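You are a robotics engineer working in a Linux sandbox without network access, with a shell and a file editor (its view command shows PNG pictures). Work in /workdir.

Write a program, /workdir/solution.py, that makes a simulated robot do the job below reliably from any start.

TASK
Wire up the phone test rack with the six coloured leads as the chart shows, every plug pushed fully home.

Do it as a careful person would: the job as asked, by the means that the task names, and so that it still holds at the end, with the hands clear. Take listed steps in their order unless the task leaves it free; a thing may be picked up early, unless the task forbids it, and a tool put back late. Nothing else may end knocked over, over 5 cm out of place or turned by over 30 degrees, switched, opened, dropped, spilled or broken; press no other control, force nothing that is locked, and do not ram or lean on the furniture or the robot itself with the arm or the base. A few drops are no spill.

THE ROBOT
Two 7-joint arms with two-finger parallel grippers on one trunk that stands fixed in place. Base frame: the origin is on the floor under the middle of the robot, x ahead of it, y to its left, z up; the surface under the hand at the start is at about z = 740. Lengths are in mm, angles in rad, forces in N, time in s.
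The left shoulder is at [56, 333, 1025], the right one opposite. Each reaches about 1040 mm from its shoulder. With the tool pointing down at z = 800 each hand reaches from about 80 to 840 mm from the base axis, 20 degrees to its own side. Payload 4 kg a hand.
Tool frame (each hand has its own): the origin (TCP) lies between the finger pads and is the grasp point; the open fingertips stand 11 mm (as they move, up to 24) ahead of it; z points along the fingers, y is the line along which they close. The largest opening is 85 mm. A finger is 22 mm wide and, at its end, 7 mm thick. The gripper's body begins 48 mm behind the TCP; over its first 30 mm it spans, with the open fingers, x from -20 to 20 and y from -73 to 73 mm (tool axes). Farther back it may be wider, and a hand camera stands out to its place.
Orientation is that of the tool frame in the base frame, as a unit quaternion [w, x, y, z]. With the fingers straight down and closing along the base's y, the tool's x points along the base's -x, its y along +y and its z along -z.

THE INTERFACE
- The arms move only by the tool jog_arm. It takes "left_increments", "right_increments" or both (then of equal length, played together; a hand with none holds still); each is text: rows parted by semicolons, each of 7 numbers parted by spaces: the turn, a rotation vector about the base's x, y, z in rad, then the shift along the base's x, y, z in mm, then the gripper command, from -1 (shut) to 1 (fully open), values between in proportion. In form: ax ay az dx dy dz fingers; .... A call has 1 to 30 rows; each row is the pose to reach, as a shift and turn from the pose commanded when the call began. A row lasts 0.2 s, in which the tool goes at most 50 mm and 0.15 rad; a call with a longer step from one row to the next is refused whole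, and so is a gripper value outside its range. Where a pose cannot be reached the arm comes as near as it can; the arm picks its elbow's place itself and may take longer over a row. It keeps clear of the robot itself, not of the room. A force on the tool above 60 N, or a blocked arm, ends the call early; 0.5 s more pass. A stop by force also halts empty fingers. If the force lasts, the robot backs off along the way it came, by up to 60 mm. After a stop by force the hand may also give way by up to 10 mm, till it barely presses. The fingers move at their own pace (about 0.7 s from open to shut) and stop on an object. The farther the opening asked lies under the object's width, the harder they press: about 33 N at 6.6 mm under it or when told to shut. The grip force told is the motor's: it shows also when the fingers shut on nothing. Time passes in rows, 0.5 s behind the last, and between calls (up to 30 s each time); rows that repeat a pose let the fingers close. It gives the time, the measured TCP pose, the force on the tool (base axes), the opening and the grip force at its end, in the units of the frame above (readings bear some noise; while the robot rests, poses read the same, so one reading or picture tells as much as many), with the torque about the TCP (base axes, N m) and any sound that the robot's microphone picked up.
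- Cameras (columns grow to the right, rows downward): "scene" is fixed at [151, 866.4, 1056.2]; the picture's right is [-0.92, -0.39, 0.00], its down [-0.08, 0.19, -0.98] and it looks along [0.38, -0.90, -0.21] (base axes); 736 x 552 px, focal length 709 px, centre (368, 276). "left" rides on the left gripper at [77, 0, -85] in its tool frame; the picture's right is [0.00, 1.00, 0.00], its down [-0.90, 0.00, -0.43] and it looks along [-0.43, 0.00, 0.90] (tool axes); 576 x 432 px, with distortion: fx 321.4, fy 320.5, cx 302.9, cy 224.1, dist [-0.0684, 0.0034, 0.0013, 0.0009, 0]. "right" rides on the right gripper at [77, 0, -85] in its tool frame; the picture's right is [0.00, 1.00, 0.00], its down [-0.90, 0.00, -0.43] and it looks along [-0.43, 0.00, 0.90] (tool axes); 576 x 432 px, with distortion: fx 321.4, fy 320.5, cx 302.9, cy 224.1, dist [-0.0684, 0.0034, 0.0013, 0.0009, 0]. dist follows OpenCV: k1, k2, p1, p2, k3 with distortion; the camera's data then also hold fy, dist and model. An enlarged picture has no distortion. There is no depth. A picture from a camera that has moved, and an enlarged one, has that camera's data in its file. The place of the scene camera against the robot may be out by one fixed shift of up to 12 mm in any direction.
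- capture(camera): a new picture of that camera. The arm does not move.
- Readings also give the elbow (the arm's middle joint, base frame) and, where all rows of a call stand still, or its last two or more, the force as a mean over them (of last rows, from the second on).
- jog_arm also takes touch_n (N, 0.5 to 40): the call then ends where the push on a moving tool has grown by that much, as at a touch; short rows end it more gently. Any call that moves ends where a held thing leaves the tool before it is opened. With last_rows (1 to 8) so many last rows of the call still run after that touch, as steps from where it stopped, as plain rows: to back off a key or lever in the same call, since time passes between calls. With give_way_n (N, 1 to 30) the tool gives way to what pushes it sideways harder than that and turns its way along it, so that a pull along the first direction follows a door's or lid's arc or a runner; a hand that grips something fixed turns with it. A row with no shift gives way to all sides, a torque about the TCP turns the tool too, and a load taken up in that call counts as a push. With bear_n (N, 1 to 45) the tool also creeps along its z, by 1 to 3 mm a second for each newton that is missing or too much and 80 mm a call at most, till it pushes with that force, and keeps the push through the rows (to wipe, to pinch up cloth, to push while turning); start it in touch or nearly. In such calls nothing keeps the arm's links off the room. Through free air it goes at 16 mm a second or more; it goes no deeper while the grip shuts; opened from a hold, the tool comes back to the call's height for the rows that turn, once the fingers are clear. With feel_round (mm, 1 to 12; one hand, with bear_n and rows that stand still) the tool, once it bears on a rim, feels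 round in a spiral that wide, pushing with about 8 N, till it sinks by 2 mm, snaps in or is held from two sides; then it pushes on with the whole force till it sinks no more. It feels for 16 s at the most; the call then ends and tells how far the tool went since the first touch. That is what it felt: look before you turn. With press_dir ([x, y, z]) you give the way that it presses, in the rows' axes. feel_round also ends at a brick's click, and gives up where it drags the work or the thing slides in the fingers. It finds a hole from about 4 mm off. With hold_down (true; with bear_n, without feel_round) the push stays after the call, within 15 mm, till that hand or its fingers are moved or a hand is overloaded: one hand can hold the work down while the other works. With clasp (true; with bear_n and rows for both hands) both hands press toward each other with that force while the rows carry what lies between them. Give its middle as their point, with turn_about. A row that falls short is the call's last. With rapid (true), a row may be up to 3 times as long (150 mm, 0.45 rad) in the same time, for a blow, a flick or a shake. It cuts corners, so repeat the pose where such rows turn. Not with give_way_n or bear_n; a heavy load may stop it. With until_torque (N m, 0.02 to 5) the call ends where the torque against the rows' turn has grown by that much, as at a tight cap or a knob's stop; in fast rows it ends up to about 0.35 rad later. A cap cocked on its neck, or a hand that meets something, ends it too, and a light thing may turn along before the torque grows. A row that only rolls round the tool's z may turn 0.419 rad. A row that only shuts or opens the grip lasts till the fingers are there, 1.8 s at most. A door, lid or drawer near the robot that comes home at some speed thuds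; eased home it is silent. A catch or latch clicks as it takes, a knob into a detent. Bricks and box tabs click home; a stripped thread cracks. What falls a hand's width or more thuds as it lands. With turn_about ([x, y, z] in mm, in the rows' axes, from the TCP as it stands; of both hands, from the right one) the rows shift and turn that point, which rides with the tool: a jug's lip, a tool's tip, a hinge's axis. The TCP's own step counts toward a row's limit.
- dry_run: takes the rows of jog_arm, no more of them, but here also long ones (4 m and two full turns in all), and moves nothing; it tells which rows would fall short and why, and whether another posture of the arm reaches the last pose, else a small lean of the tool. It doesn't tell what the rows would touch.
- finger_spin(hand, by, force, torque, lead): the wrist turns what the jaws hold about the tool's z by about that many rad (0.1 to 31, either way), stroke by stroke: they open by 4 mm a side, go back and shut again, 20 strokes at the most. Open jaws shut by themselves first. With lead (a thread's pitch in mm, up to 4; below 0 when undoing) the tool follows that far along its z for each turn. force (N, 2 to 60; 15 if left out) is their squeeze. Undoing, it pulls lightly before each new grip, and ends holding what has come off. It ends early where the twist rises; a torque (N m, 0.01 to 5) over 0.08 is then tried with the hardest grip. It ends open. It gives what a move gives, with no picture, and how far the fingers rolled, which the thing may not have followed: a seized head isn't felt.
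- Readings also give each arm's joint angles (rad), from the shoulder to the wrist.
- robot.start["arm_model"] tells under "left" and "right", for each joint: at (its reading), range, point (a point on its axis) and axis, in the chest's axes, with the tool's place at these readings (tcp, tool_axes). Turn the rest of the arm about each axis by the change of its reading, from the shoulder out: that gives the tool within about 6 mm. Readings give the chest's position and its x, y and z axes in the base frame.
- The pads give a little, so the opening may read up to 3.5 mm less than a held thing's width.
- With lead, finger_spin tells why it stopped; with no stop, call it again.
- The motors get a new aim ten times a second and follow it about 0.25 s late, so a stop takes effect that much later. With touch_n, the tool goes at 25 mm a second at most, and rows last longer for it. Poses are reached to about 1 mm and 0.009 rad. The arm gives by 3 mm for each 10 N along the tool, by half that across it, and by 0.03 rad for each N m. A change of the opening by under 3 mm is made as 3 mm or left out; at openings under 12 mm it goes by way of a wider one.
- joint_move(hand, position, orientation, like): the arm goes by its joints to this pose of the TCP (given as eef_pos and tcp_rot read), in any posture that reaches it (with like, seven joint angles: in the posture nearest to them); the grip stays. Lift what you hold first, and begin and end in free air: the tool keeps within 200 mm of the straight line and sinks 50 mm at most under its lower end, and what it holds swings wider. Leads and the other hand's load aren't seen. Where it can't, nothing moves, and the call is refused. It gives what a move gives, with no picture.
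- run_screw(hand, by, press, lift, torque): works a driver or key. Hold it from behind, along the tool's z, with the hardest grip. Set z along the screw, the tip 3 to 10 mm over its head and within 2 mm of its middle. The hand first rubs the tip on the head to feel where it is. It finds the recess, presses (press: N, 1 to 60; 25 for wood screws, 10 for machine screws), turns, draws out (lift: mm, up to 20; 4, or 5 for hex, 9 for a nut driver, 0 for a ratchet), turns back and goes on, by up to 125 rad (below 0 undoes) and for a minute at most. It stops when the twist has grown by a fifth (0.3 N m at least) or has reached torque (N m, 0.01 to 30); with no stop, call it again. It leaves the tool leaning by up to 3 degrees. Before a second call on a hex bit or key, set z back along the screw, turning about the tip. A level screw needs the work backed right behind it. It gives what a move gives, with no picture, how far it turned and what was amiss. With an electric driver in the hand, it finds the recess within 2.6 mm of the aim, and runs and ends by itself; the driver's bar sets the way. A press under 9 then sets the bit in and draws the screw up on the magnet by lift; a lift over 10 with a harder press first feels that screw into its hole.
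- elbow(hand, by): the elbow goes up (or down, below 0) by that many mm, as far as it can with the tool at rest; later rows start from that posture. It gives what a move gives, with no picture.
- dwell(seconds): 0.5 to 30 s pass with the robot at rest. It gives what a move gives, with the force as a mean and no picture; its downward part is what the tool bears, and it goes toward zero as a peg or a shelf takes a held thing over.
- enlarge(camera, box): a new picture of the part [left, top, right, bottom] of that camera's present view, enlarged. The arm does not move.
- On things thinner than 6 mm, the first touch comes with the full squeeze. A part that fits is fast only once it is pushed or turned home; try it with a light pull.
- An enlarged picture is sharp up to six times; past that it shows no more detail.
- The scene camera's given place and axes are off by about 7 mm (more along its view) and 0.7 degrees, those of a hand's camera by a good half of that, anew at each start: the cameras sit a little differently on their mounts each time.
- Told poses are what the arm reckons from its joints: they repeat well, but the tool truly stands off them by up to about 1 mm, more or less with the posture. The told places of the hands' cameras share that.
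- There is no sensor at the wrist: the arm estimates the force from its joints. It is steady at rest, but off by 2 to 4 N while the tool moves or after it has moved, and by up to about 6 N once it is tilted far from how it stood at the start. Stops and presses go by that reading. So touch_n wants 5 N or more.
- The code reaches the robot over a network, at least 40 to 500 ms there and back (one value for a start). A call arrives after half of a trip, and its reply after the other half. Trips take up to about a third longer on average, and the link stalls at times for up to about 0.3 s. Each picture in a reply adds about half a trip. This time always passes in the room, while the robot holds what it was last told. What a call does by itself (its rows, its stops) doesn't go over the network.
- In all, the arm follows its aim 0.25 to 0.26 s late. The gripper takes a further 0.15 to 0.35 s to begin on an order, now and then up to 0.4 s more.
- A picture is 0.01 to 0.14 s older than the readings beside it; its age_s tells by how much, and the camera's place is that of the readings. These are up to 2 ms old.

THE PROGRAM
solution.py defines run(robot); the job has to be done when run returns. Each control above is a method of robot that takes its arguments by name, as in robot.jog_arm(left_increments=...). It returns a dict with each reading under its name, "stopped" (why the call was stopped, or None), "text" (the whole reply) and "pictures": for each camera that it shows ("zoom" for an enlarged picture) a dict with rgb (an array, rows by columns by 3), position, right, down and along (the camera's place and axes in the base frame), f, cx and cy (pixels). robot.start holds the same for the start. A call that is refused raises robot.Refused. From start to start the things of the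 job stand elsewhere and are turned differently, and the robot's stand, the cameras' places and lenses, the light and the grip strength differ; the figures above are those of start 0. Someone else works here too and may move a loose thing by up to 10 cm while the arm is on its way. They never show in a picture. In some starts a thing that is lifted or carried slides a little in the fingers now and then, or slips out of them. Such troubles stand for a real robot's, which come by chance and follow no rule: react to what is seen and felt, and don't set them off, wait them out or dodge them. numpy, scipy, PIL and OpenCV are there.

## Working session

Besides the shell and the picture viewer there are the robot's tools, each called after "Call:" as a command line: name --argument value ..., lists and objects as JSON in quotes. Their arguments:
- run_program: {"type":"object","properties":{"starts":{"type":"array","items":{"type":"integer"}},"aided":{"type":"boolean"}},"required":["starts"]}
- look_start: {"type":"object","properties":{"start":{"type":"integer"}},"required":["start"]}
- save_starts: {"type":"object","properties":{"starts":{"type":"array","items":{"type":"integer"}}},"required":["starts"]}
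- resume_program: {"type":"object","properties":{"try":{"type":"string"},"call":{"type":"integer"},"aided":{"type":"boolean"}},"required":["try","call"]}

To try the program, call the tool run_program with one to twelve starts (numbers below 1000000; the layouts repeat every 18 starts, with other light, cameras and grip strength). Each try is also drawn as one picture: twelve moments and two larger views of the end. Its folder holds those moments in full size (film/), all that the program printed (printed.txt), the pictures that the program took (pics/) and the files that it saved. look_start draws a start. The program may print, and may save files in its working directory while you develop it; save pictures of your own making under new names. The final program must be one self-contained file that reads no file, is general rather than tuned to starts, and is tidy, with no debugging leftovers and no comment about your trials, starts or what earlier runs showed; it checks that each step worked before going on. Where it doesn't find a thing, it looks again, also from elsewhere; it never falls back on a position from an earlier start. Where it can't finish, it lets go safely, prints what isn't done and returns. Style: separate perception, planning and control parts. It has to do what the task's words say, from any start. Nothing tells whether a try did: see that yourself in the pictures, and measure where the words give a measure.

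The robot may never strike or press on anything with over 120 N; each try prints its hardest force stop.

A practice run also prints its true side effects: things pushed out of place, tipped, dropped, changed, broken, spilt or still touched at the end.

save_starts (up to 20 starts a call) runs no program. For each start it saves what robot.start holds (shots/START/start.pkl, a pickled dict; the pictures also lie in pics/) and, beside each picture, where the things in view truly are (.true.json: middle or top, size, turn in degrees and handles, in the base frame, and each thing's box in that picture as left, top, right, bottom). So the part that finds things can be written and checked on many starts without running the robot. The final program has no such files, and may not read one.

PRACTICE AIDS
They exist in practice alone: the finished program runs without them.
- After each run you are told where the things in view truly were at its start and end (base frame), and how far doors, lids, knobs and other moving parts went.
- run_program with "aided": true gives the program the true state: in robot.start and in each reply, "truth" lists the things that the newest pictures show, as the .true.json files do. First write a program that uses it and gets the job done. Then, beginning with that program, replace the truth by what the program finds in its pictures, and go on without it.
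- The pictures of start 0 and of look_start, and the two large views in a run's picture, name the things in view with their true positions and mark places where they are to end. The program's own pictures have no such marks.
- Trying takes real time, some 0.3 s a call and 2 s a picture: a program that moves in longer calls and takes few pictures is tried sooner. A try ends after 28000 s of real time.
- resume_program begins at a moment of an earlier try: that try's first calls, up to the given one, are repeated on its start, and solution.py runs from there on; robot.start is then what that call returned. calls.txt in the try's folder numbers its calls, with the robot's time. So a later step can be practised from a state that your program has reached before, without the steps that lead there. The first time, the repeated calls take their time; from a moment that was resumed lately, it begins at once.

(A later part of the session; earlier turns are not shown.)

```bash
cd /workdir && cat src/m_planning.py src/r_job.py
```

```text
# ======================================================================================
# Planning (all in the rack's frame)
# ======================================================================================

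GRIP_POINT = -13.5      # where along a plug the fingertips' middle goes
JAW_SLACK = 5.0         # how much wider than a plug the fingers come down
TIP_CLEARANCE = 0.8
PUSH_SAG = 0.05         # the hand loses this much of its lean under a firm push
MOST_SETBACKS = 10      # tries at one socket before it is given up


def hand_for(rack, *alongs):
    """The hand for work at these places along the rack: the nearer one, unless the other waits there."""
    if max(alongs) > 130 or min(alongs) < -130:
        return "left" if np.mean(alongs) > 0 else "right"
    return "left" if rack([0, np.mean(alongs), 0])[1] > 0 else "right"


def grasp_for(plug, lean, turned=False):
    """The tool's pose for taking a plug off the bench; turned, the hand faces the plug's cord."""
    axes = tool_axes(heading(plug.pose.yaw + np.pi * turned), lean)
    tip = plug.pose([GRIP_POINT, 0, 0])
    lifted = max(0.0, tip[2] + SOCKET_HEIGHT - plug.kind.height / 2 - 1.5)
    tip[2] = TIP_CLEARANCE + FINGER_WIDTH / 2 * abs(np.sin(lean)) + lifted - SOCKET_HEIGHT
    return Pose(tip - fingertip_reach(plug.kind.width) * axes[:, 2], axes)


def seated_boxes(name):
    along, half = SOCKETS[name][0], socket_kind(name).width / 2
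    return [((-BODY_LENGTH, along - half, -6), (0, along + half, 6)), ((SLEEVE_END - 10, along - 4, -6), (0, along + 4, 4))]


def obstacles(plugged):
    """Boxes (low and high corner) that the gripper must not meet: the devices and the plugs in them."""
    return np.array(rack_boxes() + [box for name in plugged for box in seated_boxes(name)], float)


def room(points, boxes):
    """For each set of points, the least distance to any of the boxes."""
    points = points[..., None, :]
    gaps = np.maximum(np.maximum(boxes[:, 0] - points, points - boxes[:, 1]), 0)
    return np.linalg.norm(gaps, axis=-1).min(axis=(-1, -2))


def facing_of(tool):
    return np.arctan2(-tool.R[0, 1], tool.R[1, 1])


def within_reach(hand, tool):
    """Whether the arm takes this pose at ease and stays off the wall to the rack's right."""
    wrist = tool([0, 0, -WRIST_SETBACK])
    stretch = np.linalg.norm(hand.rack(wrist) - SHOULDERS[hand.name])
    return 255 < stretch < 685 and abs(facing_of(tool)) < 1.9 and wrist[1] > -450


def plan_look_down(hand, place):
    """The tool's pose for a picture of a place from as nearly straight above as the arm reaches."""
    for lean, back in ((-0.25, 0), (-0.12, 35), (0.0, 70)):
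        axes = tool_axes(np.eye(3), lean)
        tool = Pose(np.array([place[0] - back, place[1], 236]) - axes @ hand.camera_seat.p, axes)
        if within_reach(hand, tool):
            break
    return tool


def can_push(tool, kind):
    """Whether the gripper stays off the devices in this pose, also as it sags under the push."""
    sagged = tool.nudged([0, 0, 0, 0, PUSH_SAG, 0])
    return room(sagged(gripper_points(kind.width)), np.array(rack_boxes(), float)) > 0.5


def tail_of(name):
    return np.array([SLEEVE_END, SOCKETS[name][0]])


def hanging_colours(plugged):
    return {socket_colour(name) for name in plugged}


def landing_points(kind):
    """Where, beside a plug on the bench (its frame), a cord would get under the fingertips."""
    beside = kind.width / 2 + np.arange(2.0, JAW_SLACK / 2 + FINGER_THICKNESS + 1, 1.5)
    return block(np.arange(-26, -4, 2), np.r_[-beside, beside], [2 - kind.height / 2])


def shaft_points(kind):
    """The space above a plug (its frame) in which a hanging cord would get between the fingers."""
    half = (kind.width + JAW_SLACK) / 2 + FINGER_THICKNESS
    return block(np.arange(-34, 9, 3), np.linspace(-half, half, 11), [8, 25, 42])


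@dataclass(eq=False)
class Approach:
    """How to take a plug: come down at an offset from it, so as to push hanging cords aside on the way to it."""
    lean: float
    turned: bool
    offset: np.ndarray
    direct: bool        # whether the plug can go into its socket from this grasp


def plan_approach(hand, scan, plug, plugged, socket=None):
    """The best way to take a plug, if possible one that leads straight into the socket, or None."""
    boxes, points = obstacles(plugged), gripper_points(plug.kind.width + JAW_SLACK)
    offsets = block(np.arange(-48, 49, 4), np.arange(-48, 49, 4), [0])
    cords = scan.cords(hanging_colours(plugged), besides=plug)
    costs = 3000 * scan.cover(cords, plug.pose(shaft_points(plug.kind)) + offsets[:, None]) + np.linalg.norm(offsets, axis=1)
    offsets = offsets[np.argsort(costs)[:120]]
    grasps = [(lean, turned, False) for lean in (0.0, 0.15, -0.15, 0.3, -0.3, 0.45, -0.45, 0.6) for turned in (False, True)]
    if socket:
        home = Plug(plug.colour, plug.kind, Pose(socket_place(socket), np.eye(3)))
        grasps = [(lean, False, True) for lean in (LEAN, 0.22, 0.38, 0.15, 0.08)
                  if can_push(grasp_for(home, lean), plug.kind)] + grasps
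    for lean, turned, direct in grasps:
        grasp = grasp_for(plug, lean, turned)
        if not within_reach(hand, grasp) or room(grasp(points), boxes) < 3:
            continue
        for offset in offsets:
            path = [offset * share + UP * 12 for share in (0.33, 0.67, 1)] + [offset + UP * height for height in (25, 40, 55)]
            if within_reach(hand, grasp.shifted(offset)) and room(grasp(points) + np.array(path)[:, None], boxes).min() > 3:
                return Approach(lean, turned, offset, direct)
    return None


def plan_tug(hand, scan, plug, plugged):
    """A stretch of a plug's cord by which to draw the plug out of a tight place, with the way to it, or None."""
    others = scan.cords(set(CHART) - {plug.colour}, besides=plug)
    for pose in list(scan.follow_cord(plug))[1::2]:
        stretch = Plug(plug.colour, CORD, Pose(pose([-GRIP_POINT, 0, 0]) * [1, 1, 0] + UP * (CORD_RADIUS - SOCKET_HEIGHT), pose.R))
        if scan.cover(others, stretch.pose(block(np.arange(-26, 0, 2), np.arange(-9, 10), [0]))[None])[0] < 0.02:
            approach = plan_approach(hand, scan, stretch, plugged)
            if approach:
                return stretch, approach
    return None


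@cache
def blocking_sockets(plug):
    """The sockets in which a plug would bar the fingers' way down to this one."""
    points = grasp_for(plug, LEAN)(gripper_points(plug.kind.width + JAW_SLACK))
    way = np.vstack([points + UP * height for height in (0, 20, 40)])
    return {name for name in SOCKETS if room(way, np.array(seated_boxes(name), float)) < 5}


def overhangs(socket, middles):
    """Whether the cord from this socket would hang over plugs with their middles at these places."""
    return (np.abs(middles[..., 1] - SOCKETS[socket][0]) < 35) & (middles[..., 0] > -140)


def plan_rest(hand, scan, plug, grasp, socket, plugged, avoid):
    """A pose on the bench, clear of cords and easy to take from, in which to lay down a plug that the tool holds
    as in grasp. It keeps away from the places in avoid."""
    boxes, points = obstacles(plugged), gripper_points(plug.kind.width + 12)
    facing = facing_of(grasp)
    yaw = plug.pose.yaw + np.clip(facing - plug.pose.yaw, -1.5, 1.5) - facing
    middles = block(np.arange(-190, -70, 7), plug.middle[1] + np.arange(-112, 113, 7), [plug.kind.height / 2 - SOCKET_HEIGHT])
    lying = Pose(np.zeros(3), heading(yaw)) @ PLUG_MIDDLE.inverse()
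    wanted = block(np.arange(-38, 18, 3), np.arange(-21, 22, 3), [0, 20])
    costs = 3000 * scan.cover(scan.cords(CHART, besides=plug) + ~scan.seen * np.float32(0.1), lying(wanted) + middles[:, None])
    costs += np.linalg.norm(middles - plug.middle, axis=1) + 0.5 * np.maximum(-130 - middles[:, 0], 0)
    costs += sum(4 * overhangs(name, middles) for name in SOCKETS if name != socket)
    costs += sum(200 * (np.linalg.norm(middles[:, :2] - place[:2], axis=1) < 20) for place in avoid)
    for name in set(CHART[plug.colour]) & set(plugged):
        costs += 1000 * (np.linalg.norm(middles[:, :2] - tail_of(name), axis=1) > 260)
    for middle in middles[np.argsort(costs)[:150]]:
        rest = Plug(plug.colour, plug.kind, lying.shifted(middle))
        tools = [rest.pose @ plug.pose.inverse() @ grasp] + [grasp_for(rest, 0.22)] * int(abs(yaw) < 1)
        if all(within_reach(hand, tool) and room(tool(points), boxes) > 6 for tool in tools):
            return rest.pose
    return None


def pairings(loose, plugged):
    """Each loose plug with the open socket that it belongs in. Where both ends are alike, left goes to left."""
    for colour, ends in CHART.items():
        for kind in dict.fromkeys(socket_kind(name) for name in ends):
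            sockets = [name for name in ends if name not in plugged and socket_kind(name) == kind]
            plugs = sorted((plug for plug in loose if plug.colour == colour and plug.kind == kind), key=lambda plug: -plug.match)
            yield from zip(sorted(plugs[:len(sockets)], key=lambda plug: -plug.middle[1]), sockets)


def buries(plug, socket, loose):
    """How many other loose plugs would be out of the fingers' reach once this plug is in the socket."""
    return sum(socket in blocking_sockets(other) for other in loose if other is not plug)


def next_step(loose, plugged, setbacks):
    """The plug and socket to do next, or None: from right to left, unless that would bury another plug."""
    pairs = list(pairings(loose, plugged))
    waiting = [plug for plug, _ in pairs]

    def cost(pair):
        plug, socket = pair
        overhung = sum(overhangs(socket, other.middle) for other in waiting if other is not plug)
        order = 0.6 * (len(CHART) - list(CHART).index(plug.colour)) + 0.1 * (socket == CHART[plug.colour][0])
        return order + 20 * buries(plug, socket, waiting) + 2 * overhung + 8 * plug.crowded + 1.5 * setbacks[socket]

    return min((pair for pair in pairs if setbacks[pair[1]] < MOST_SETBACKS), key=cost, default=None)


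# ======================================================================================
# The job
# ======================================================================================

SURVEY_SPOTS = {"left": (70, 270), "right": (-90, -290)}
SEARCH_SPOTS = (0, 130, -130, 260, -260, 400, -400)
CHECK_GROUPS = (("supply",), ("blue phone", "red phone"), ("hub 12 V", "hub 1", "hub 2"),
                ("hub 3", "meter in"), ("meter out", "jig USB"), ("jig audio", "speaker"))
HOME_GAP = 2.0      # a plug whose body shows farther than this from the device's face isn't home


class Job:
    """Keeps track of the leads and works through the chart."""

    def __init__(self, robot):
        self.rig = Rig(robot)
        self.hand = None
        self.loose = []
        self.plugged = set()
        self.setbacks = dict.fromkeys(SOCKETS, 0)
        self.misses = dict.fromkeys(SOCKETS, 0)
        self.bad_places = {name: [] for name in SOCKETS}

    def use(self, name):
        """Makes this hand the working one; the other waits out of the way."""
        if self.hand is not None and self.hand.name != name:
            park(self.hand)
        self.hand = self.rig.hands[name]
        return self.hand

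    def use_hand_for(self, *alongs):
        return self.use(hand_for(self.hand.rack, *alongs))

    def prepare(self):
        """Finds the rack and calibrates both hands against it. Returns whether it did."""
        hands = self.rig.hands
        rack = find_rack([hand.lens for hand in hands.values()])
        if rack is None:
            return False
        for hand in hands.values():
            hand.rack = rack
            set_posture(hand)
            park(hand)
        for name in ("left", "right"):
            if not any(calibrate(self.use(name)) for _ in range(3)):
                return False
            for along in SURVEY_SPOTS[name]:
                self.scan(-115, along, 200)
        return True

    def scan(self, back, along, half_width=170):
        """Looks down on a place and notes the loose plugs that show there."""
        view = look_down(self.hand, [back, along, -SOCKET_HEIGHT], half_width)
        scan = Scan(view, self.hand.rack, obstacles(self.plugged))
        keep(scan.view, "survey")  #dbg
        self.loose = [plug for plug in self.loose if not scan.shows(plug)]
        lying = set(CHART) - hanging_colours(self.plugged)
        for colour in {socket_colour(name) for name in SOCKETS if name not in self.plugged}:
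            for plug in scan.plugs(colour):
                cords = scan.cords(lying - {colour}, besides=plug)
                plug.crowded = bool(scan.cover(cords, plug.pose(landing_points(plug.kind))[None])[0] > 0.04)
                self.forget(plug)
                self.loose.append(plug)
        return scan

    def forget(self, plug):
        self.loose = [other for other in self.loose if np.linalg.norm(other.middle - plug.middle) > 12]

    def choose(self):
        """The next plug, its socket and a scan from above it, or None."""
        for looks in range(6):
            step = next_step(self.loose, self.plugged, self.setbacks)
            if step is None:
                return None
            plug, socket = step
            hand = self.use_hand_for(plug.middle[1], SOCKETS[socket][0])
            scan = self.scan(min(plug.middle[0], -60), plug.middle[1])
            steps = [next_step(self.loose, self.plugged, self.setbacks)] if looks < 2 else pairings(self.loose, self.plugged)
            for other, socket in filter(None, steps):
                if (other.colour == plug.colour and np.linalg.norm(other.middle - plug.middle) < 30 and scan.shows(other)
                        and (looks >= 2 or hand_for(hand.rack, other.middle[1], SOCKETS[socket][0]) == hand.name)):
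                    return other, socket, scan
        return None

    def search(self):
        """Looks all over the bench for the plugs of open sockets. Returns whether there is one to work on."""
        wanted = [SOCKETS[name][0] for name in SOCKETS if name not in self.plugged and self.setbacks[name] < MOST_SETBACKS]
        for back in (-80, -190) if wanted else ():
            for along in sorted(SEARCH_SPOTS, key=lambda along: np.abs(np.subtract(wanted, along)).min()):
                self.use_hand_for(along)
                self.scan(back, along)
                if next_step(self.loose, self.plugged, self.setbacks):
                    return True
        return False

    def work_on(self, plug, socket, scan):
        """One try at getting a plug into its socket, or else to a better place on the bench."""
        hand = self.hand
        say(plug.colour, socket, round(plug.match, 2), plug.crowded, desc(plug.pose), self.rig.readings["time_s"], hand.name[0])  #dbg
        too_soon = buries(plug, socket, [other for other, _ in pairings(self.loose, self.plugged)]) and not self.setbacks[socket]
        approach = plan_approach(hand, scan, plug, self.plugged, None if too_soon else socket)
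        say(" ", approach)  #dbg
        if approach is None:
            self.tug(scan, plug, socket)
            return
        seen = look_closely(hand, plug) if hover(hand, plug, approach) else None
        if seen and seen.kind != plug.kind:
            socket = other_end(socket)
        if seen is None or socket in self.plugged:
            rise(hand)
            return
        held, landed = take(hand, seen, approach)
        if landed > 1.8 or not holds(hand, seen.kind):
            self.bad_places[socket].append(seen.middle)
            approach.direct = False
        if not 6 < hand.opening < seen.kind.width + JAW_SLACK - 1:
            hand.grip(seen.kind.width + JAW_SLACK)
            withdraw(hand, approach)
        elif not approach.direct:
            self.put_aside(scan, seen, held, socket, 14.0)
        else:
            withdraw(hand, approach)
            self.plug_in(scan, seen, held, socket)

    def plug_in(self, scan, plug, held, socket):
        """Puts the held plug into the socket, or else back on the bench; plug tells how it lay."""
        hand = self.hand
        presented = present(hand, held, socket)
        if presented and insert(hand, *presented, plug.kind, feel=self.misses[socket] > 0):
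            let_go(hand, plug.kind)
            self.forget(plug)
            if self.rig.snapped:
                self.plugged.add(socket)
            else:
                self.check([socket], doubted=True)
            return
        self.misses[socket] += bool(presented)
        back_off(hand)
        if hand.opening > 6:
            self.put_aside(scan, plug, held, socket, CARRY_HEIGHT)

    def tug(self, scan, plug, socket):
        """Draws a plug that the fingers can't get at into the open by its cord."""
        hand = self.hand
        plan = plan_tug(hand, scan, plug, self.plugged)
        say(" * TUG", plan and (plan[0].middle.round(), plan[1]))  #dbg
        if plan is None or not hover(hand, *plan):
            rise(hand)
            return
        take(hand, *plan)
        if 1.5 < hand.opening < 7.5:
            self.put_aside(scan, plug, hand.pose.inverse() @ hand.rack @ plug.pose, socket, 8.0)
        else:
            hand.grip(CORD.width + JAW_SLACK)
            withdraw(hand, plan[1])

    def put_aside(self, scan, plug, held, socket, lift):
        """Lays the held plug down where it is easy to take; plug tells how it lay."""
        grasp = plug.pose @ held.inverse()
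        rest = plan_rest(self.hand, scan, plug, grasp, socket, self.plugged, self.bad_places[socket]) or plug.pose
        say(" aside", desc(rest))  #dbg
        lay_down(self.hand, held, plug.kind, rest, lift)
        self.forget(plug)
        self.loose.append(Plug(plug.colour, plug.kind, rest))

    def check(self, names, doubted=False):
        """Looks at neighbouring sockets from above, pushes home what stands out or is doubted,
        and notes which are plugged."""
        places = [SOCKETS[name][0] for name in names]
        hand = self.use_hand_for(*places)
        for pushes_left in (2, 1, 0):
            view = look_down(hand, [-22, np.mean(places), 0], np.ptp(places) * 0.6 + 50)
            seated = {name: find_seated(view, hand.rack, name) for name in names}
            standing = {name: plug for name, plug in seated.items() if plug and (doubted or plug.pose.p[0] < -HOME_GAP)}
            if not standing or not pushes_left:
                break
            for name, plug in standing.items():
                push_from_behind(hand, name, max(0.0, -plug.pose.p[0]))
            doubted = False
        self.plugged -= set(names)
        self.plugged |= {name for name, plug in seated.items() if plug and name not in standing}

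    def wire(self):
        """Works till a last look at all sockets finds every plug home, or nothing more can be done."""
        checked = False
        for _ in range(80):
            step = self.choose()
            if step:
                self.work_on(*step)
                self.setbacks[step[1]] += step[1] not in self.plugged
                checked = False
            elif not checked:
                for names in CHECK_GROUPS:
                    self.check(names)
                checked = True
            elif not self.search():
                return


def run(robot):
    job = Job(robot)
    try:
        if job.prepare():
            job.wire()
        else:
            print("The rack could not be located.")
    except robot.Refused as refusal:
        print("A move was refused:", refusal)
    for hand in job.rig.hands.values():
        if hand.rack is not None:
            hand.grip(max(hand.asked_opening, 30.0))
            rise(hand)
            park(hand)
    missing = [f"{socket_colour(name)} lead in {name}" for name in SOCKETS if name not in job.plugged]
    print("Not done: " + ", ".join(missing) if missing else "All twelve plugs are home.")
```

```bash
cd /workdir && cat src/p_control.py; cat dev.py build.py brief.py
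```

```text
# ======================================================================================
# Control
# ======================================================================================

class Rig:
    """The robot, its latest readings and its two hands."""

    def __init__(self, robot):
        self.robot = robot
        self.readings = robot.start
        self.snapped = False
        self.hands = {name: Hand(self, name) for name in ("left", "right")}

    def call(self, control, **arguments):
        self.readings = getattr(self.robot, control)(**arguments)
        self.snapped |= "snap" in str(self.readings.get("heard"))
        trace(self, control, arguments)  #dbg
        if self.readings.get("heard") or (self.readings["stopped"] and "as was asked" not in self.readings["stopped"]): say("  !", self.readings.get("heard"), str(self.readings["stopped"])[:150])  #dbg
        return self.readings


class Hand:
    """One arm with its gripper and camera."""

    def __init__(self, rig, name):
        self.rig, self.name = rig, name
        self.asked_opening = FULL_OPENING
        self.mount = np.zeros(6)
        self.rack = None
        self.lens = View(rig.robot.start["pictures"][name])
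        self.camera_seat = self.pose.inverse() @ self.lens.told

    def reading(self, key):
        return np.array(self.rig.readings[f"{self.name}_{key}"], float)

    @property
    def pose(self):
        w, x, y, z = self.reading("tcp_rot")
        return Pose(self.reading("eef_pos"), Rotation.from_quat([x, y, z, w]).as_matrix())

    @property
    def opening(self):
        return float(self.reading("grip_width"))

    def play(self, rows, **options):
        """Plays rows of (turn, shift) with the opening last asked."""
        fingers = np.clip(2 * self.asked_opening / FULL_OPENING - 1, -1, 1)
        text = ";".join(" ".join(f"{value:.4f}" for value in (*row, fingers)) for row in rows)
        return self.rig.call("jog_arm", **{self.name + "_increments": text}, **options)

    def move(self, *path, step=35.0, opening=None, **options):
        """Goes through the poses on straight lines. Returns why it didn't get there, or None."""
        if opening is not None:
            self.asked_opening = opening
        poses, last = [], self.pose
        for goal in path:
            shift, turn = goal.p - last.p, rotvec(goal.R @ last.R.T)
            count = int(max(1, np.ceil(np.linalg.norm(shift) / step), np.ceil(np.linalg.norm(turn) / 0.1)))
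            poses += [Pose(last.p + shift * k / count, rot(turn * k / count) @ last.R) for k in range(1, count + 1)]
            last = goal
        if "touch_n" not in options:
            poses.append(last)
        for first in range(0, len(poses), 30):
            start = self.pose
            rows = [np.r_[rotvec(pose.R @ start.R.T), pose.p - start.p] for pose in poses[first:first + 30]]
            stopped = self.play(rows, **options)["stopped"]
            if stopped:
                return stopped
        return "fell short" if np.linalg.norm(self.pose.p - last.p) > 8 else None

    def grip(self, opening):
        self.asked_opening = opening
        self.play([np.zeros(6)] * 3)

    def look(self, points=None):
        """A picture from this hand, enlarged to the part that shows the given points."""
        width, height = self.lens.rgb.shape[1::-1]
        low, high = np.zeros(2), np.array([width, height], float)
        if points is not None:
            uv = self.lens.project(np.reshape(points, (-1, 3)), (self.pose @ self.camera_seat).nudged(self.mount))
            half = high * np.clip((np.ptp(uv, axis=0) / high).max(), 1 / 6, 1) / 2
            middle = np.clip((uv.min(axis=0) + uv.max(axis=0)) / 2, half, high - half)
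            low, high = middle - half, middle + half
        reply = self.rig.robot.enlarge(camera=self.name, box=[int(round(value)) for value in (*low, *high)])
        view = View(reply["pictures"]["zoom"], self.mount)
        view.tool, view.opening = view.told @ self.camera_seat.inverse(), self.opening
        view.hand = self  #dbg
        return view

    def go(self, place, lean=LEAN, yaw=0.0, **options):
        """Takes the TCP straight to a place in the rack's frame."""
        return self.move(self.rack @ Pose(np.array(place, float), tool_axes(heading(yaw), lean)), **options)


PARKING = {"left": 345.0, "right": -320.0}
CALIBRATION_SPOTS = {"left": (45.0, 300.0), "right": (-100.0, -290.0)}


def set_posture(hand):
    """Turns the wrist over while it is stretched out, so that the hand can turn far both ways with the elbow up."""
    x, y, z, w = Rotation.from_matrix(tool_axes(np.eye(3), 0.7)).as_quat()
    place = [510.0, float(np.copysign(280, SHOULDERS[hand.name][1])), 1015.0]
    for wrist in ([0.6, 0.27, 2.4], [0.6 - np.pi, -0.27, 2.4 - np.pi]):
        with suppress(hand.rig.robot.Refused):
            hand.rig.call("joint_move", hand=hand.name, position=place, orientation=[w, x, y, z],
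                          like=[-0.3, 0.05, -0.5, 2.2, *wrist])


def tuck_elbow(hand):
    """Raises an elbow that has swung out beyond the rack's end."""
    if abs(hand.rack.inverse()(hand.reading("elbow"))[1]) > max(440, abs(hand.rack.inverse()(SHOULDERS[hand.name])[1]) + 50):
        with suppress(hand.rig.robot.Refused):
            hand.rig.call("elbow", hand=hand.name, by=60)


def park(hand):
    hand.go([0, PARKING[hand.name], 170], lean=0.0)


def sight_fingertips(hand):
    """Sightings of the fingertips that held against two different backgrounds, or none."""
    along, earlier = CALIBRATION_SPOTS[hand.name][0], []
    hand.go([-85, along, 110], opening=50.0)
    for back, shift in ((-85, 0), (-85, 17), (-110, -25), (-140, 0), (-85, -40), (-170, 30), (-200, 0)):
        hand.go([back, along + shift, 20])
        view = hand.look(hand.pose([finger_corner(side, 76.0) + [0, 0, 5] for side in (-1, 1)]))
        corners = find_finger_corners(view)
        if corners is None:
            continue
        if any(all(np.linalg.norm(corners[side] - other[side]) < 2 for side in corners) for other in earlier):
            return [(view, uv, finger_corner(side, view.opening), False) for side, uv in corners.items()]
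        earlier.append(corners)
    return []


def calibrate(hand):
    """Finds how the hand's camera sits and where this arm reckons the rack to be. Returns whether it did."""
    inner, outer = CALIBRATION_SPOTS[hand.name]
    sightings = sight_fingertips(hand)
    hand.asked_opening = FULL_OPENING
    reach, sockets_seen = (25, 30), 0
    for back, along, up, half in ((-110, inner, 110, 110), (-45, inner, 65, 80), (-45, outer, 65, 85)):
        hand.go([back, along, up])
        view = hand.look(hand.rack([[0, along - half, 0], [0, along + half, 0]]))
        for name in SOCKETS:
            place = find_socket(view, hand.rack, name, socket_place(name), reach)
            if place is not None:
                sightings.append((view, view.project(hand.rack(place)), socket_place(name), True))
                sockets_seen += 1
        hand.mount, hand.rack, miss = fit_mount_and_rack(sightings, hand.rack, hand.mount)
        if sockets_seen >= 2:
            reach = (8, 8)
    say(hand.name, "calibrated", len(sightings), round(miss, 2), hand.rack.p, hand.mount[:3])  #dbg
    return sockets_seen >= 6 and miss < 0.8


def look_down(hand, place, half_width):
    """A picture from above a place (rack frame)."""
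    hand.move(hand.rack @ plan_look_down(hand, place), opening=FULL_OPENING)
    return hand.look(hand.rack([np.add(place, [0, side * half_width, 0]) for side in (-1, 1)]))


CARRY_HEIGHT = 85.0     # of a carried plug above the bench: clear of the cords that hang from the rack


def surroundings(pose):
    """Points that frame a plug of this pose for a close picture."""
    return pose([[x, y, 0] for x in (-42, 16) for y in (-24, 24)])


def rise(hand):
    """Lifts the hand straight up till the fingertips are clear of all cords."""
    tip = hand.pose([0, 0, fingertip_reach(hand.opening)])
    hand.move(hand.pose.shifted(UP * max(0.0, BENCH_Z + CARRY_HEIGHT - tip[2])), step=20)


def hover(hand, plug, approach):
    """Goes to where the approach to a plug begins. Returns whether it got there."""
    pose = hand.rack @ grasp_for(plug, approach.lean, approach.turned).shifted(approach.offset + UP * 62)
    if hand.move(pose.shifted(UP * 45), opening=45.0):
        return False
    tuck_elbow(hand)
    return not hand.move(pose)


def look_closely(hand, plug):
    """Measures a plug on the bench under the hand. Returns it, or None if it isn't there."""
    thought = hand.rack @ plug.pose
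    view = hand.look(surroundings(thought))
    seen = max((fit_plug(view, Plug(plug.colour, socket_kind(name), thought), LYING) for name in CHART[plug.colour]),
               key=lambda plug: plug.match)
    keep(view, "near", seen)  #dbg
    say(" near", round(seen.match, 2), desc(thought.inverse() @ seen.pose))  #dbg
    seen.pose = hand.rack.inverse() @ seen.pose
    return seen if seen.match > 0.4 else None


def take(hand, plug, approach):
    """Comes down on a plug and shuts the fingers. Returns the plug's pose in the tool's frame and how far above
    the planned height the fingertips landed."""
    grasp = hand.rack @ grasp_for(plug, approach.lean, approach.turned)
    over, offset = grasp.shifted(UP * (plug.kind.height + 2)), hand.rack.R @ approach.offset
    hand.grip(plug.kind.width + JAW_SLACK)
    if not hand.move(over.shifted(offset), over, step=12):
        hand.move(over)
        hand.move(grasp, step=4, touch_n=6)
        hand.grip(0.0)
    held = hand.pose.inverse() @ hand.rack @ plug.pose
    square = grasp.inverse() @ hand.rack @ Pose(plug.pose.p, heading(plug.pose.yaw, plug.pose.pitch))
    say(" take", hand.opening, hand.pose.p - grasp.p, hand.reading("ft_force"), hand.reading("joint angles"), hand.reading("elbow") - hand.rack.p)  #dbg
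    return Pose(held.p * [1, 0, 1], square.R), hand.pose.p[2] - grasp.p[2]


def holds(hand, kind):
    return abs(hand.opening - kind.width) < 1.5


def withdraw(hand, approach):
    """Lifts the hand from the bench the way it came."""
    low = hand.pose.shifted(UP * 10)
    if approach.offset.any():
        hand.move(low, low.shifted(hand.rack.R @ approach.offset), step=12)
    rise(hand)


def lay_down(hand, held, kind, rest, lift):
    """Carries a held plug to a pose on the bench, lift above it, and lets it go."""
    goal = (hand.rack @ rest @ held.inverse()).shifted(UP * 1.0)
    start = hand.pose
    hand.move(Pose(np.r_[start.p[:2], max(start.p[2], goal.p[2] + lift)], start.R), goal.shifted(UP * lift), step=15)
    hand.move(goal.shifted(UP * 8), step=15)
    hand.move(goal, step=4, touch_n=6)
    hand.grip(kind.width + 10)
    rise(hand)


def present(hand, held, name):
    """Brings a held plug before its socket and measures both in one picture. Returns the plug's pose in the
    tool's frame and the socket's pose, or None if the plug is gone from the fingers or has slid too far."""
    colour, kind, place = socket_colour(name), socket_kind(name), socket_place(name)
    before = hand.rack @ Pose(place + [-36, 0, 0], np.eye(3)) @ held.inverse()
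    above = before.shifted(UP * (CARRY_HEIGHT - SOCKET_HEIGHT))
    if hand.move(above, step=20) or hand.move(before, step=5, touch_n=12) or not holds(hand, kind):
        return None
    hand.move(before)
    thought = hand.pose @ held
    view = hand.look(np.vstack([surroundings(thought), hand.rack(place + [0, 0, 10])]))
    seen = fit_plug(view, Plug(colour, kind, thought), GRIPPED, gripped=True)
    keep(view, "held", seen)  #dbg
    found = find_socket(view, hand.rack, name, place, (3, 3))
    say(" held", round(seen.match, 2), desc(thought.inverse() @ seen.pose), hand.opening, "socket", None if found is None else found - place)  #dbg
    if seen.match > 0.45:
        held = view.tool.inverse() @ seen.pose
    socket = Pose(place if found is None else found, np.eye(3))
    return (held, hand.rack @ socket) if can_push(socket @ held.inverse(), kind) else None


PUSH_STEPS = (17, 21, 25, 29, 33, 38, 45)
SIDE_YIELD = 0.1        # mm by which a push gives way to each newton from the side


class Push:
    """A straight push into the rack. The arm sags under load, which would jam a plug, so each step also sets the
    hand back on its line: the tool's pose, free along the socket's axis, in which the plug stands straight."""

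    def __init__(self, hand, line):
        self.hand, self.line, self.inward = hand, line, hand.rack.R[:, 0]
        self.tip = np.array([0, 0, fingertip_reach(hand.opening)])
        self.corrections = np.zeros(6)

    @property
    def travel(self):
        """How far the fingertips are past their place in the line's pose."""
        return (self.hand.pose(self.tip) - self.line(self.tip)) @ self.inward

    def bear(self, force, row, **options):
        self.corrections += row
        self.hand.play([row] * 4, bear_n=force, press_dir=self.inward.tolist(), **options)
        say("  push", force, self.hand.rig.snapped, round(self.travel, 1), self.hand.rack.R.T @ (self.hand.pose(self.tip) - self.line(self.tip)), np.degrees(rotvec(self.hand.pose.R @ self.line.R.T)), self.hand.reading("ft_force"))  #dbg

    def press(self, force):
        pose = self.hand.pose
        turn = rotvec(self.line.R @ pose.R.T)
        astray = self.line(self.tip) - pose(self.tip) + SIDE_YIELD * self.hand.reading("ft_force")
        shift = astray - self.inward * (astray @ self.inward) - np.cross(turn, pose.R @ self.tip)
        self.bear(force, np.r_[turn, shift])

    def ease(self):
        self.bear(3, -self.corrections)

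    def drive_home(self):
        """Pushes harder step by step till the plug snaps in or the fingers slide, then takes the load off."""
        for force in PUSH_STEPS:
            if self.hand.rig.snapped or self.travel > 3.0:
                break
            self.press(force)
        self.ease()


def insert(hand, held, socket, kind, feel):
    """Sets a held plug into its socket and pushes it home; with feel, it feels for the mouth if it meets the rim.
    Returns whether the plug's nose went in."""
    def tool_at(gap):
        return socket.nudged([-gap, 0, 0, 0, 0, 0]) @ held.inverse()

    def entered():
        return hand.rig.snapped or push.travel + kind.nose[0] > 1.1

    hand.rig.snapped = False
    push = Push(hand, tool_at(0.0))
    hand.move(tool_at(kind.nose[0] + 6), step=12)
    hand.move(tool_at(kind.nose[0] + 3))
    say("  before", desc(socket.inverse() @ hand.pose @ held))  #dbg
    hand.move(tool_at(0.0), step=2, touch_n=8)
    say("  touch", desc(socket.inverse() @ hand.pose @ held), round(push.travel + kind.nose[0], 1))  #dbg
    push.press(12)
    if not entered() and push.travel + kind.nose[0] > -2.0:
        push.press(16)
        if feel and not entered():
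            push.bear(14, np.zeros(6), feel_round=2.5)
            astray = (socket.inverse() @ hand.pose @ held).p * [0, 1, 1]
            if np.linalg.norm(astray) > 3.5 and not hand.rig.snapped:
                return False
            socket = socket.nudged([*astray, 0, 0, 0])
            push = Push(hand, tool_at(0.0))
    if not entered():
        push.ease()
        return False
    push.drive_home()
    return True


def back_off(hand):
    hand.move(hand.pose.shifted(-22 * hand.rack.R[:, 0]), step=10)
    rise(hand)


def let_go(hand, kind):
    hand.grip(kind.width + 12)
    hand.move(hand.pose.shifted(-2 * hand.rack.R[:, 0] + UP * 20), step=10)
    rise(hand)


def push_from_behind(hand, name, gap):
    """Shuts the fingers round the sleeve of a plug that stands out by gap, and pushes on the back of its body."""
    axes = tool_axes(np.eye(3), 0.0)
    tip = socket_place(name) + [-BODY_LENGTH - FINGER_WIDTH / 2, 0, -8]
    line = hand.rack @ Pose(tip - fingertip_reach(6.0) * axes[:, 2], axes)
    grasp = line.shifted(-(gap + 1.5) * hand.rack.R[:, 0])
    hand.move(grasp.shifted(UP * 90), grasp.shifted(UP * 25), opening=16.0)
    if not hand.move(grasp, step=4, touch_n=8):
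        hand.grip(0.0)
        hand.rig.snapped = False
        push = Push(hand, line)
        push.press(12)
        push.drive_home()
    let_go(hand, socket_kind(name))
import pickle
np.set_printoptions(suppress=True,precision=2,linewidth=200,legacy='1.25')
OUT=open('dbg.txt','w'); LOG=[]
def say(*a): print(*a,file=OUT,flush=True)
def keep(v,kind,p=None):
    h=v.hand; LOG.append(dict(hand=h.name,kind=kind,pic=v.picture,mount=h.mount,w=v.opening,rack=(h.rack.p,h.rack.R),plug=p and (p.colour,[k for k in KINDS if KINDS[k]==p.kind][0],p.pose.p,p.pose.R,p.match)))
    say('  #',len(LOG)-1,kind)
def desc(P): return f"{P.p.round(1)} rpy {np.degrees(Rotation.from_matrix(P.R).as_euler('xyz')).round(1)}"
TR=open('trace.txt','w')
def trace(rig,control,a):
    h=rig.hands[a.get('hand') or ('left' if 'left_increments' in a else 'right')]; P=h.rack.inverse()@h.pose if h.rack else h.pose
    e=h.rack.inverse()(h.reading('elbow')) if h.rack else h.reading('elbow')
    print(round(rig.readings['time_s']),f"#{len(LOG)}",h.name[0],control[:5],P.p.round(),'z',P.R[:,2],'yaw',round(np.degrees(np.arctan2(-P.R[0,1],P.R[1,1]))),h.reading('joint angles'),e.round(),round(h.opening,1),h.reading('ft_force').round(),str(rig.readings['stopped'] or '')[:90],file=TR,flush=True)
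_run=run
def run(robot):
    try: _run(robot)
    finally: pickle.dump(LOG,open('log.pkl','wb'))
import glob,sys,re
src=''.join(open(f).read() for f in sorted(glob.glob('/workdir/src/*.py')))
clean=''.join(l for l in src.splitlines(True) if '#dbg' not in l)
open('/workdir/lib.py','w').write(clean)
if len(sys.argv)>1:
    out=src+'\n\n'+''.join(open(f).read() for f in sys.argv[1:])
else: out=clean
open('/workdir/solution.py','w').write(out)
import sys,re
for d in sys.argv[1:]:
    print('==',d); line=''; last=None
    for l in open(f'runs/{d}/dbg.txt'):
        l=l.rstrip()
        if re.match(r'^(black|blue|red|white|yellow|green) ',l):
            print(line); line=re.sub(r'\s+',' ',l.replace('rpy','').replace('False','').replace('True','CROWD'))
        elif 'Approach' in l:
            m=re.search(r'lean=(\S+), turned=(\w+), offset=array\(\[(.*)\]\), direct=(\w+)',l); o=[int(float(x)) for x in m[3].split(',')][:2]
            line+=f" |{'' if m[1]=='0.3' else ' lean'+m[1]}{' T' if m[2]=='True' else ''}{' off'+str(o) if any(o) else ''}{'' if m[4]=='True' else ' INDIRECT'}"
        elif l.strip()=='None': line+=' |NOAPPROACH'
        elif l.startswith('  #'): last=l.split()[1]; line+=(f' s{last}' if 'survey' in l else '')
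        elif l.startswith(' near'): line+=f' n{last}:'+l.split()[1]
        elif l.startswith(' take'): line+=' t'+l.split()[1]+'/'+re.search(r'\[(.*?)\]',l)[1].split()[2]
        elif l.startswith(' held'): line+=' h'+l.split()[1]+(' NOSOCK' if 'None' in l else '')
        elif l.startswith('  touch'): line+=' e'+l.split()[-1]
        elif l.startswith('  push'):
            w=l.split()
            if w[1]=='3': line+=f" {'SNAP' if w[2]=='True' else 'nosnap'}@{f}({w[3]})"
            elif w[1]=='14': line+=' FEEL'
            f=w[1]
        elif l.startswith('  !') and 'snap None' not in l: line+=' !'+re.sub(r'stopped in row \d+ \(\w+ hand\):','',l[4:])[:50]
        elif l.startswith(' aside'): line+=' ASIDE'+re.sub(r'\s+',' ',l[6:])
        elif l.startswith(' seated'):
            m=re.match(r' seated (.*) (\S+) \[\s*(\S+)',l.split('rpy')[0]); line+=f' [{last} {m[1]} {m[2]} {m[3]}]' if float(m[2])<0.7 or abs(float(m[3]))>0.8 else ' .'
        elif 'calibrated' in l: line+=' '+' '.join(l.split()[:4])
        elif l.startswith(' *'): line+=re.sub(r'\s+',' ',l)
    print(line)
```

Call:
run_program --starts '[114,115,116,117,118,119]'

```text
start 114: the program ran to its end; ended at 622 s after 371 calls; force stops 0; side effects: none; picture: runs/019_start114/film.png
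truly, at the start (base frame, mm): black lead middle [428.0, 329.0, 742.0]; black barrel plug middle [534.0, 355.0, 745.0], turned -90.0 degrees; black barrel plug middle [535.0, 303.0, 745.0], turned -90.0 degrees; blue lead middle [380.0, 180.0, 742.0]; blue slim plug middle [486.0, 196.0, 744.0], turned -95.0 degrees; blue wide plug middle [483.0, 144.0, 744.0], turned -95.0 degrees; red lead middle [387.0, 70.0, 742.0]; red slim plug middle [492.0, 45.0, 744.0], turned -117.0 degrees; red wide plug middle [469.0, -2.0, 744.0], turned -117.0 degrees; white lead middle [408.0, -71.0, 742.0]; white wide plug middle [517.0, -70.0, 744.0], turned -104.0 degrees; white slim plug middle [504.0, -120.0, 744.0], turned -104.0 degrees; yellow lead middle [344.0, -184.0, 742.0]; yellow wide plug middle [443.0, -139.0, 744.0], turned -79.0 degrees; yellow slim plug middle [452.0, -191.0, 744.0], turned -79.0 degrees; green lead middle [415.0, -341.0, 742.0]
truly, at the end (base frame, mm): black lead middle [482.0, 196.0, 770.0]; black barrel plug middle [561.0, 332.0, 785.0], turned -89.0 degrees; black barrel plug middle [562.0, 76.0, 785.0], turned -91.0 degrees; blue lead middle [477.0, 146.0, 766.0]; blue slim plug middle [561.0, 242.0, 785.0], turned -90.0 degrees; blue wide plug middle [562.0, 30.0, 785.0], turned -90.0 degrees; red lead middle [466.0, 67.0, 762.0]; red slim plug middle [561.0, 152.0, 785.0], turned -90.0 degrees; red wide plug middle [562.0, -15.0, 785.0], turned -90.0 degrees; white lead middle [459.0, -92.0, 764.0]; white wide plug middle [562.0, -60.0, 785.0], turned -90.0 degrees; white slim plug middle [561.0, -121.0, 785.0], turned -90.0 degrees; yellow lead middle [459.0, -200.0, 764.0]; yellow wide plug middle [562.0, -167.0, 785.0], turned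 -90.0 degrees; yellow slim plug middle [561.0, -230.0, 785.0], turned -90.0 degrees; green lead middle [459.0, -317.0, 764.0]
All twelve plugs are home.

start 115: the program ran to its end; ended at 548 s after 353 calls; force stops 0; side effects: none; picture: runs/019_start115/film.png
truly, at the start (base frame, mm): black lead middle [377.0, 314.0, 742.0]; black barrel plug middle [466.0, 378.0, 745.0], turned -68.0 degrees; black barrel plug middle [485.0, 330.0, 745.0], turned -68.0 degrees; blue lead middle [402.0, 224.0, 742.0]; blue slim plug middle [506.0, 200.0, 744.0], turned -117.0 degrees; blue wide plug middle [484.0, 153.0, 744.0], turned -117.0 degrees; red lead middle [365.0, 93.0, 742.0]; red slim plug middle [473.0, 94.0, 744.0], turned -103.0 degrees; red wide plug middle [462.0, 43.0, 744.0], turned -103.0 degrees; white lead middle [432.0, -8.0, 742.0]; white wide plug middle [529.0, 41.0, 744.0], turned -77.0 degrees; white slim plug middle [540.0, -10.0, 744.0], turned -77.0 degrees; yellow lead middle [336.0, -127.0, 742.0]; yellow wide plug middle [435.0, -81.0, 744.0], turned -79.0 degrees; yellow slim plug middle [444.0, -133.0, 744.0], turned -79.0 degrees; green lead middle [350.0, -325.0, 742.0]
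truly, at the end (base frame, mm): black lead middle [482.0, 252.0, 768.0]; black barrel plug middle [562.0, 382.0, 785.0], turned -90.0 degrees; black barrel plug middle [562.0, 126.0, 785.0], turned -90.0 degrees; blue lead middle [473.0, 186.0, 763.0]; blue slim plug middle [561.0, 292.0, 785.0], turned -89.0 degrees; blue wide plug middle [562.0, 80.0, 785.0], turned -90.0 degrees; red lead middle [465.0, 119.0, 763.0]; red slim plug middle [561.0, 202.0, 785.0], turned -90.0 degrees; red wide plug middle [562.0, 35.0, 785.0], turned -91.0 degrees; white lead middle [459.0, -41.0, 764.0]; white wide plug middle [562.0, -10.0, 785.0], turned -90.0 degrees; white slim plug middle [561.0, -71.0, 785.0], turned -90.0 degrees; yellow lead middle [459.0, -150.0, 764.0]; yellow wide plug middle [562.0, -117.0, 785.0], turned -90.0 degrees; yellow slim plug middle [561.0, -180.0, 785.0], turned -90.0 degrees; green lead middle [459.0, -269.0, 764.0]
All twelve plugs are home.

start 116: the program ran to its end; ended at 536 s after 378 calls; force stops 0; side effects: none; picture: runs/019_start116/film.png
truly, at the start (base frame, mm): black lead middle [363.0, 266.0, 742.0]; black barrel plug middle [461.0, 314.0, 745.0], turned -78.0 degrees; black barrel plug middle [472.0, 263.0, 745.0], turned -78.0 degrees; blue lead middle [311.0, 115.0, 742.0]; blue slim plug middle [412.0, 151.0, 744.0], turned -84.0 degrees; blue wide plug middle [418.0, 100.0, 744.0], turned -84.0 degrees; red lead middle [427.0, 124.0, 744.0]; red slim plug middle [531.0, 147.0, 744.0], turned -93.0 degrees; red wide plug middle [530.0, 95.0, 744.0], turned -93.0 degrees; white lead middle [403.0, -59.0, 743.0]; white wide plug middle [504.0, -20.0, 744.0], turned -75.0 degrees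; white slim plug middle [509.0, -57.0, 744.0], turned -78.0 degrees; yellow lead middle [415.0, -110.0, 742.0]; yellow wide plug middle [525.0, -123.0, 744.0], turned -106.0 degrees; yellow slim plug middle [503.0, -166.0, 744.0], turned -106.0 degrees; green lead middle [402.0, -336.0, 742.0]
truly, at the end (base frame, mm): black lead middle [484.0, 256.0, 764.0]; black barrel plug middle [562.0, 382.0, 785.0], turned -90.0 degrees; black barrel plug middle [562.0, 126.0, 785.0], turned -90.0 degrees; blue lead middle [475.0, 180.0, 765.0]; blue slim plug middle [561.0, 292.0, 785.0], turned -90.0 degrees; blue wide plug middle [562.0, 80.0, 785.0], turned -90.0 degrees; red lead middle [472.0, 139.0, 759.0]; red slim plug middle [560.0, 202.0, 784.0], turned -92.0 degrees; red wide plug middle [562.0, 35.0, 785.0], turned -90.0 degrees; white lead middle [459.0, -42.0, 764.0]; white wide plug middle [562.0, -10.0, 785.0], turned -90.0 degrees; white slim plug middle [561.0, -71.0, 784.0], turned -90.0 degrees; yellow lead middle [459.0, -150.0, 764.0]; yellow wide plug middle [562.0, -117.0, 785.0], turned -90.0 degrees; yellow slim plug middle [561.0, -180.0, 785.0], turned -90.0 degrees; green lead middle [459.0, -267.0, 764.0]
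All twelve plugs are home.

start 117: the program ran to its end; ended at 534 s after 371 calls; force stops 0; side effects: none; picture: runs/019_start117/film.png
truly, at the start (base frame, mm): black lead middle [331.0, 181.0, 739.0]; black barrel plug middle [437.0, 219.0, 745.0], turned -74.0 degrees; black barrel plug middle [433.0, 179.0, 745.0], turned -77.0 degrees; blue lead middle [439.0, 90.0, 742.0]; blue slim plug middle [550.0, 103.0, 744.0], turned -92.0 degrees; blue wide plug middle [537.0, 53.0, 744.0], turned -99.0 degrees; red lead middle [464.0, -12.0, 743.0]; red slim plug middle [569.0, 15.0, 744.0], turned -82.0 degrees; red wide plug middle [568.0, -28.0, 744.0], turned -87.0 degrees; white lead middle [454.0, -66.0, 743.0]; white wide plug middle [561.0, -80.0, 744.0], turned -108.0 degrees; white slim plug middle [543.0, -129.0, 744.0], turned -111.0 degrees; yellow lead middle [380.0, -271.0, 742.0]; yellow wide plug middle [468.0, -207.0, 744.0], turned -68.0 degrees; yellow slim plug middle [486.0, -256.0, 744.0], turned -68.0 degrees; green lead middle [466.0, -351.0, 742.0]
truly, at the end (base frame, mm): black lead middle [531.0, 153.0, 768.0]; black barrel plug middle [612.0, 282.0, 784.0], turned -89.0 degrees; black barrel plug middle [612.0, 26.0, 784.0], turned -89.0 degrees; blue lead middle [522.0, 86.0, 763.0]; blue slim plug middle [609.0, 192.0, 785.0], turned -89.0 degrees; blue wide plug middle [612.0, -20.0, 785.0], turned -90.0 degrees; red lead middle [517.0, 8.0, 763.0]; red slim plug middle [611.0, 102.0, 785.0], turned -90.0 degrees; red wide plug middle [612.0, -65.0, 785.0], turned -90.0 degrees; white lead middle [520.0, -104.0, 766.0]; white wide plug middle [612.0, -110.0, 785.0], turned -90.0 degrees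; white slim plug middle [611.0, -170.0, 785.0], turned -91.0 degrees; yellow lead middle [509.0, -250.0, 764.0]; yellow wide plug middle [612.0, -217.0, 785.0], turned -90.0 degrees; yellow slim plug middle [611.0, -280.0, 785.0], turned -90.0 degrees; green lead middle [509.0, -369.0, 764.0]
All twelve plugs are home.

start 118: the program ran to its end; ended at 609 s after 388 calls; force stops 0; side effects: none; picture: runs/019_start118/film.png
truly, at the start (base frame, mm): black lead middle [408.0, 228.0, 742.0]; black barrel plug middle [517.0, 238.0, 745.0], turned -99.0 degrees; black barrel plug middle [509.0, 187.0, 745.0], turned -99.0 degrees; blue lead middle [324.0, 52.0, 742.0]; blue slim plug middle [422.0, 96.0, 744.0], turned -79.0 degrees; blue wide plug middle [433.0, 45.0, 744.0], turned -80.0 degrees; red lead middle [429.0, 48.0, 743.0]; red slim plug middle [524.0, 101.0, 744.0], turned -75.0 degrees; red wide plug middle [538.0, 51.0, 744.0], turned -75.0 degrees; white lead middle [410.0, -81.0, 742.0]; white wide plug middle [491.0, -8.0, 744.0], turned -62.0 degrees; white slim plug middle [515.0, -55.0, 744.0], turned -62.0 degrees; yellow lead middle [312.0, -174.0, 742.0]; yellow wide plug middle [421.0, -185.0, 744.0], turned -110.0 degrees; yellow slim plug middle [402.0, -234.0, 744.0], turned -110.0 degrees; green lead middle [397.0, -351.0, 742.0]
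truly, at the end (base frame, mm): black lead middle [482.0, 153.0, 768.0]; black barrel plug middle [562.0, 282.0, 785.0], turned -90.0 degrees; black barrel plug middle [562.0, 26.0, 785.0], turned -91.0 degrees; blue lead middle [473.0, 85.0, 763.0]; blue slim plug middle [561.0, 192.0, 785.0], turned -90.0 degrees; blue wide plug middle [562.0, -20.0, 785.0], turned -90.0 degrees; red lead middle [465.0, 19.0, 763.0]; red slim plug middle [561.0, 102.0, 785.0], turned -90.0 degrees; red wide plug middle [562.0, -65.0, 785.0], turned -90.0 degrees; white lead middle [459.0, -141.0, 765.0]; white wide plug middle [562.0, -110.0, 785.0], turned -90.0 degrees; white slim plug middle [561.0, -171.0, 785.0], turned -90.0 degrees; yellow lead middle [459.0, -250.0, 764.0]; yellow wide plug middle [562.0, -217.0, 785.0], turned -90.0 degrees; yellow slim plug middle [561.0, -280.0, 785.0], turned -90.0 degrees; green lead middle [459.0, -369.0, 764.0]
All twelve plugs are home.

start 119: the program ran to its end; ended at 685 s after 384 calls; force stops 0; side effects: none; picture: runs/019_start119/film.png
truly, at the start (base frame, mm): black lead middle [315.0, 205.0, 742.0]; black barrel plug middle [423.0, 218.0, 745.0], turned -97.0 degrees; black barrel plug middle [417.0, 167.0, 745.0], turned -97.0 degrees; blue lead middle [411.0, 155.0, 743.0]; blue slim plug middle [519.0, 151.0, 744.0], turned -107.0 degrees; blue wide plug middle [505.0, 101.0, 744.0], turned -107.0 degrees; red lead middle [439.0, 39.0, 744.0]; red slim plug middle [547.0, 60.0, 744.0], turned -93.0 degrees; red wide plug middle [541.0, 9.0, 744.0], turned -92.0 degrees; white lead middle [367.0, -10.0, 743.0]; white wide plug middle [467.0, -49.0, 744.0], turned -123.0 degrees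; white slim plug middle [438.0, -91.0, 744.0], turned -126.0 degrees; yellow lead middle [357.0, -195.0, 742.0]; yellow wide plug middle [466.0, -189.0, 744.0], turned -100.0 degrees; yellow slim plug middle [455.0, -239.0, 744.0], turned -100.0 degrees; green lead middle [425.0, -372.0, 742.0]
truly, at the end (base frame, mm): black lead middle [482.0, 204.0, 767.0]; black barrel plug middle [562.0, 332.0, 785.0], turned -89.0 degrees; black barrel plug middle [562.0, 76.0, 785.0], turned -90.0 degrees; blue lead middle [473.0, 137.0, 764.0]; blue slim plug middle [561.0, 242.0, 785.0], turned -90.0 degrees; blue wide plug middle [562.0, 30.0, 785.0], turned -90.0 degrees; red lead middle [468.0, 59.0, 763.0]; red slim plug middle [561.0, 152.0, 785.0], turned -90.0 degrees; red wide plug middle [562.0, -15.0, 785.0], turned -90.0 degrees; white lead middle [470.0, -56.0, 766.0]; white wide plug middle [562.0, -60.0, 785.0], turned -90.0 degrees; white slim plug middle [561.0, -121.0, 785.0], turned -90.0 degrees; yellow lead middle [459.0, -200.0, 764.0]; yellow wide plug middle [562.0, -167.0, 785.0], turned -90.0 degrees; yellow slim plug middle [561.0, -230.0, 785.0], turned -90.0 degrees; green lead middle [459.0, -319.0, 764.0]
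All twelve plugs are home.
```

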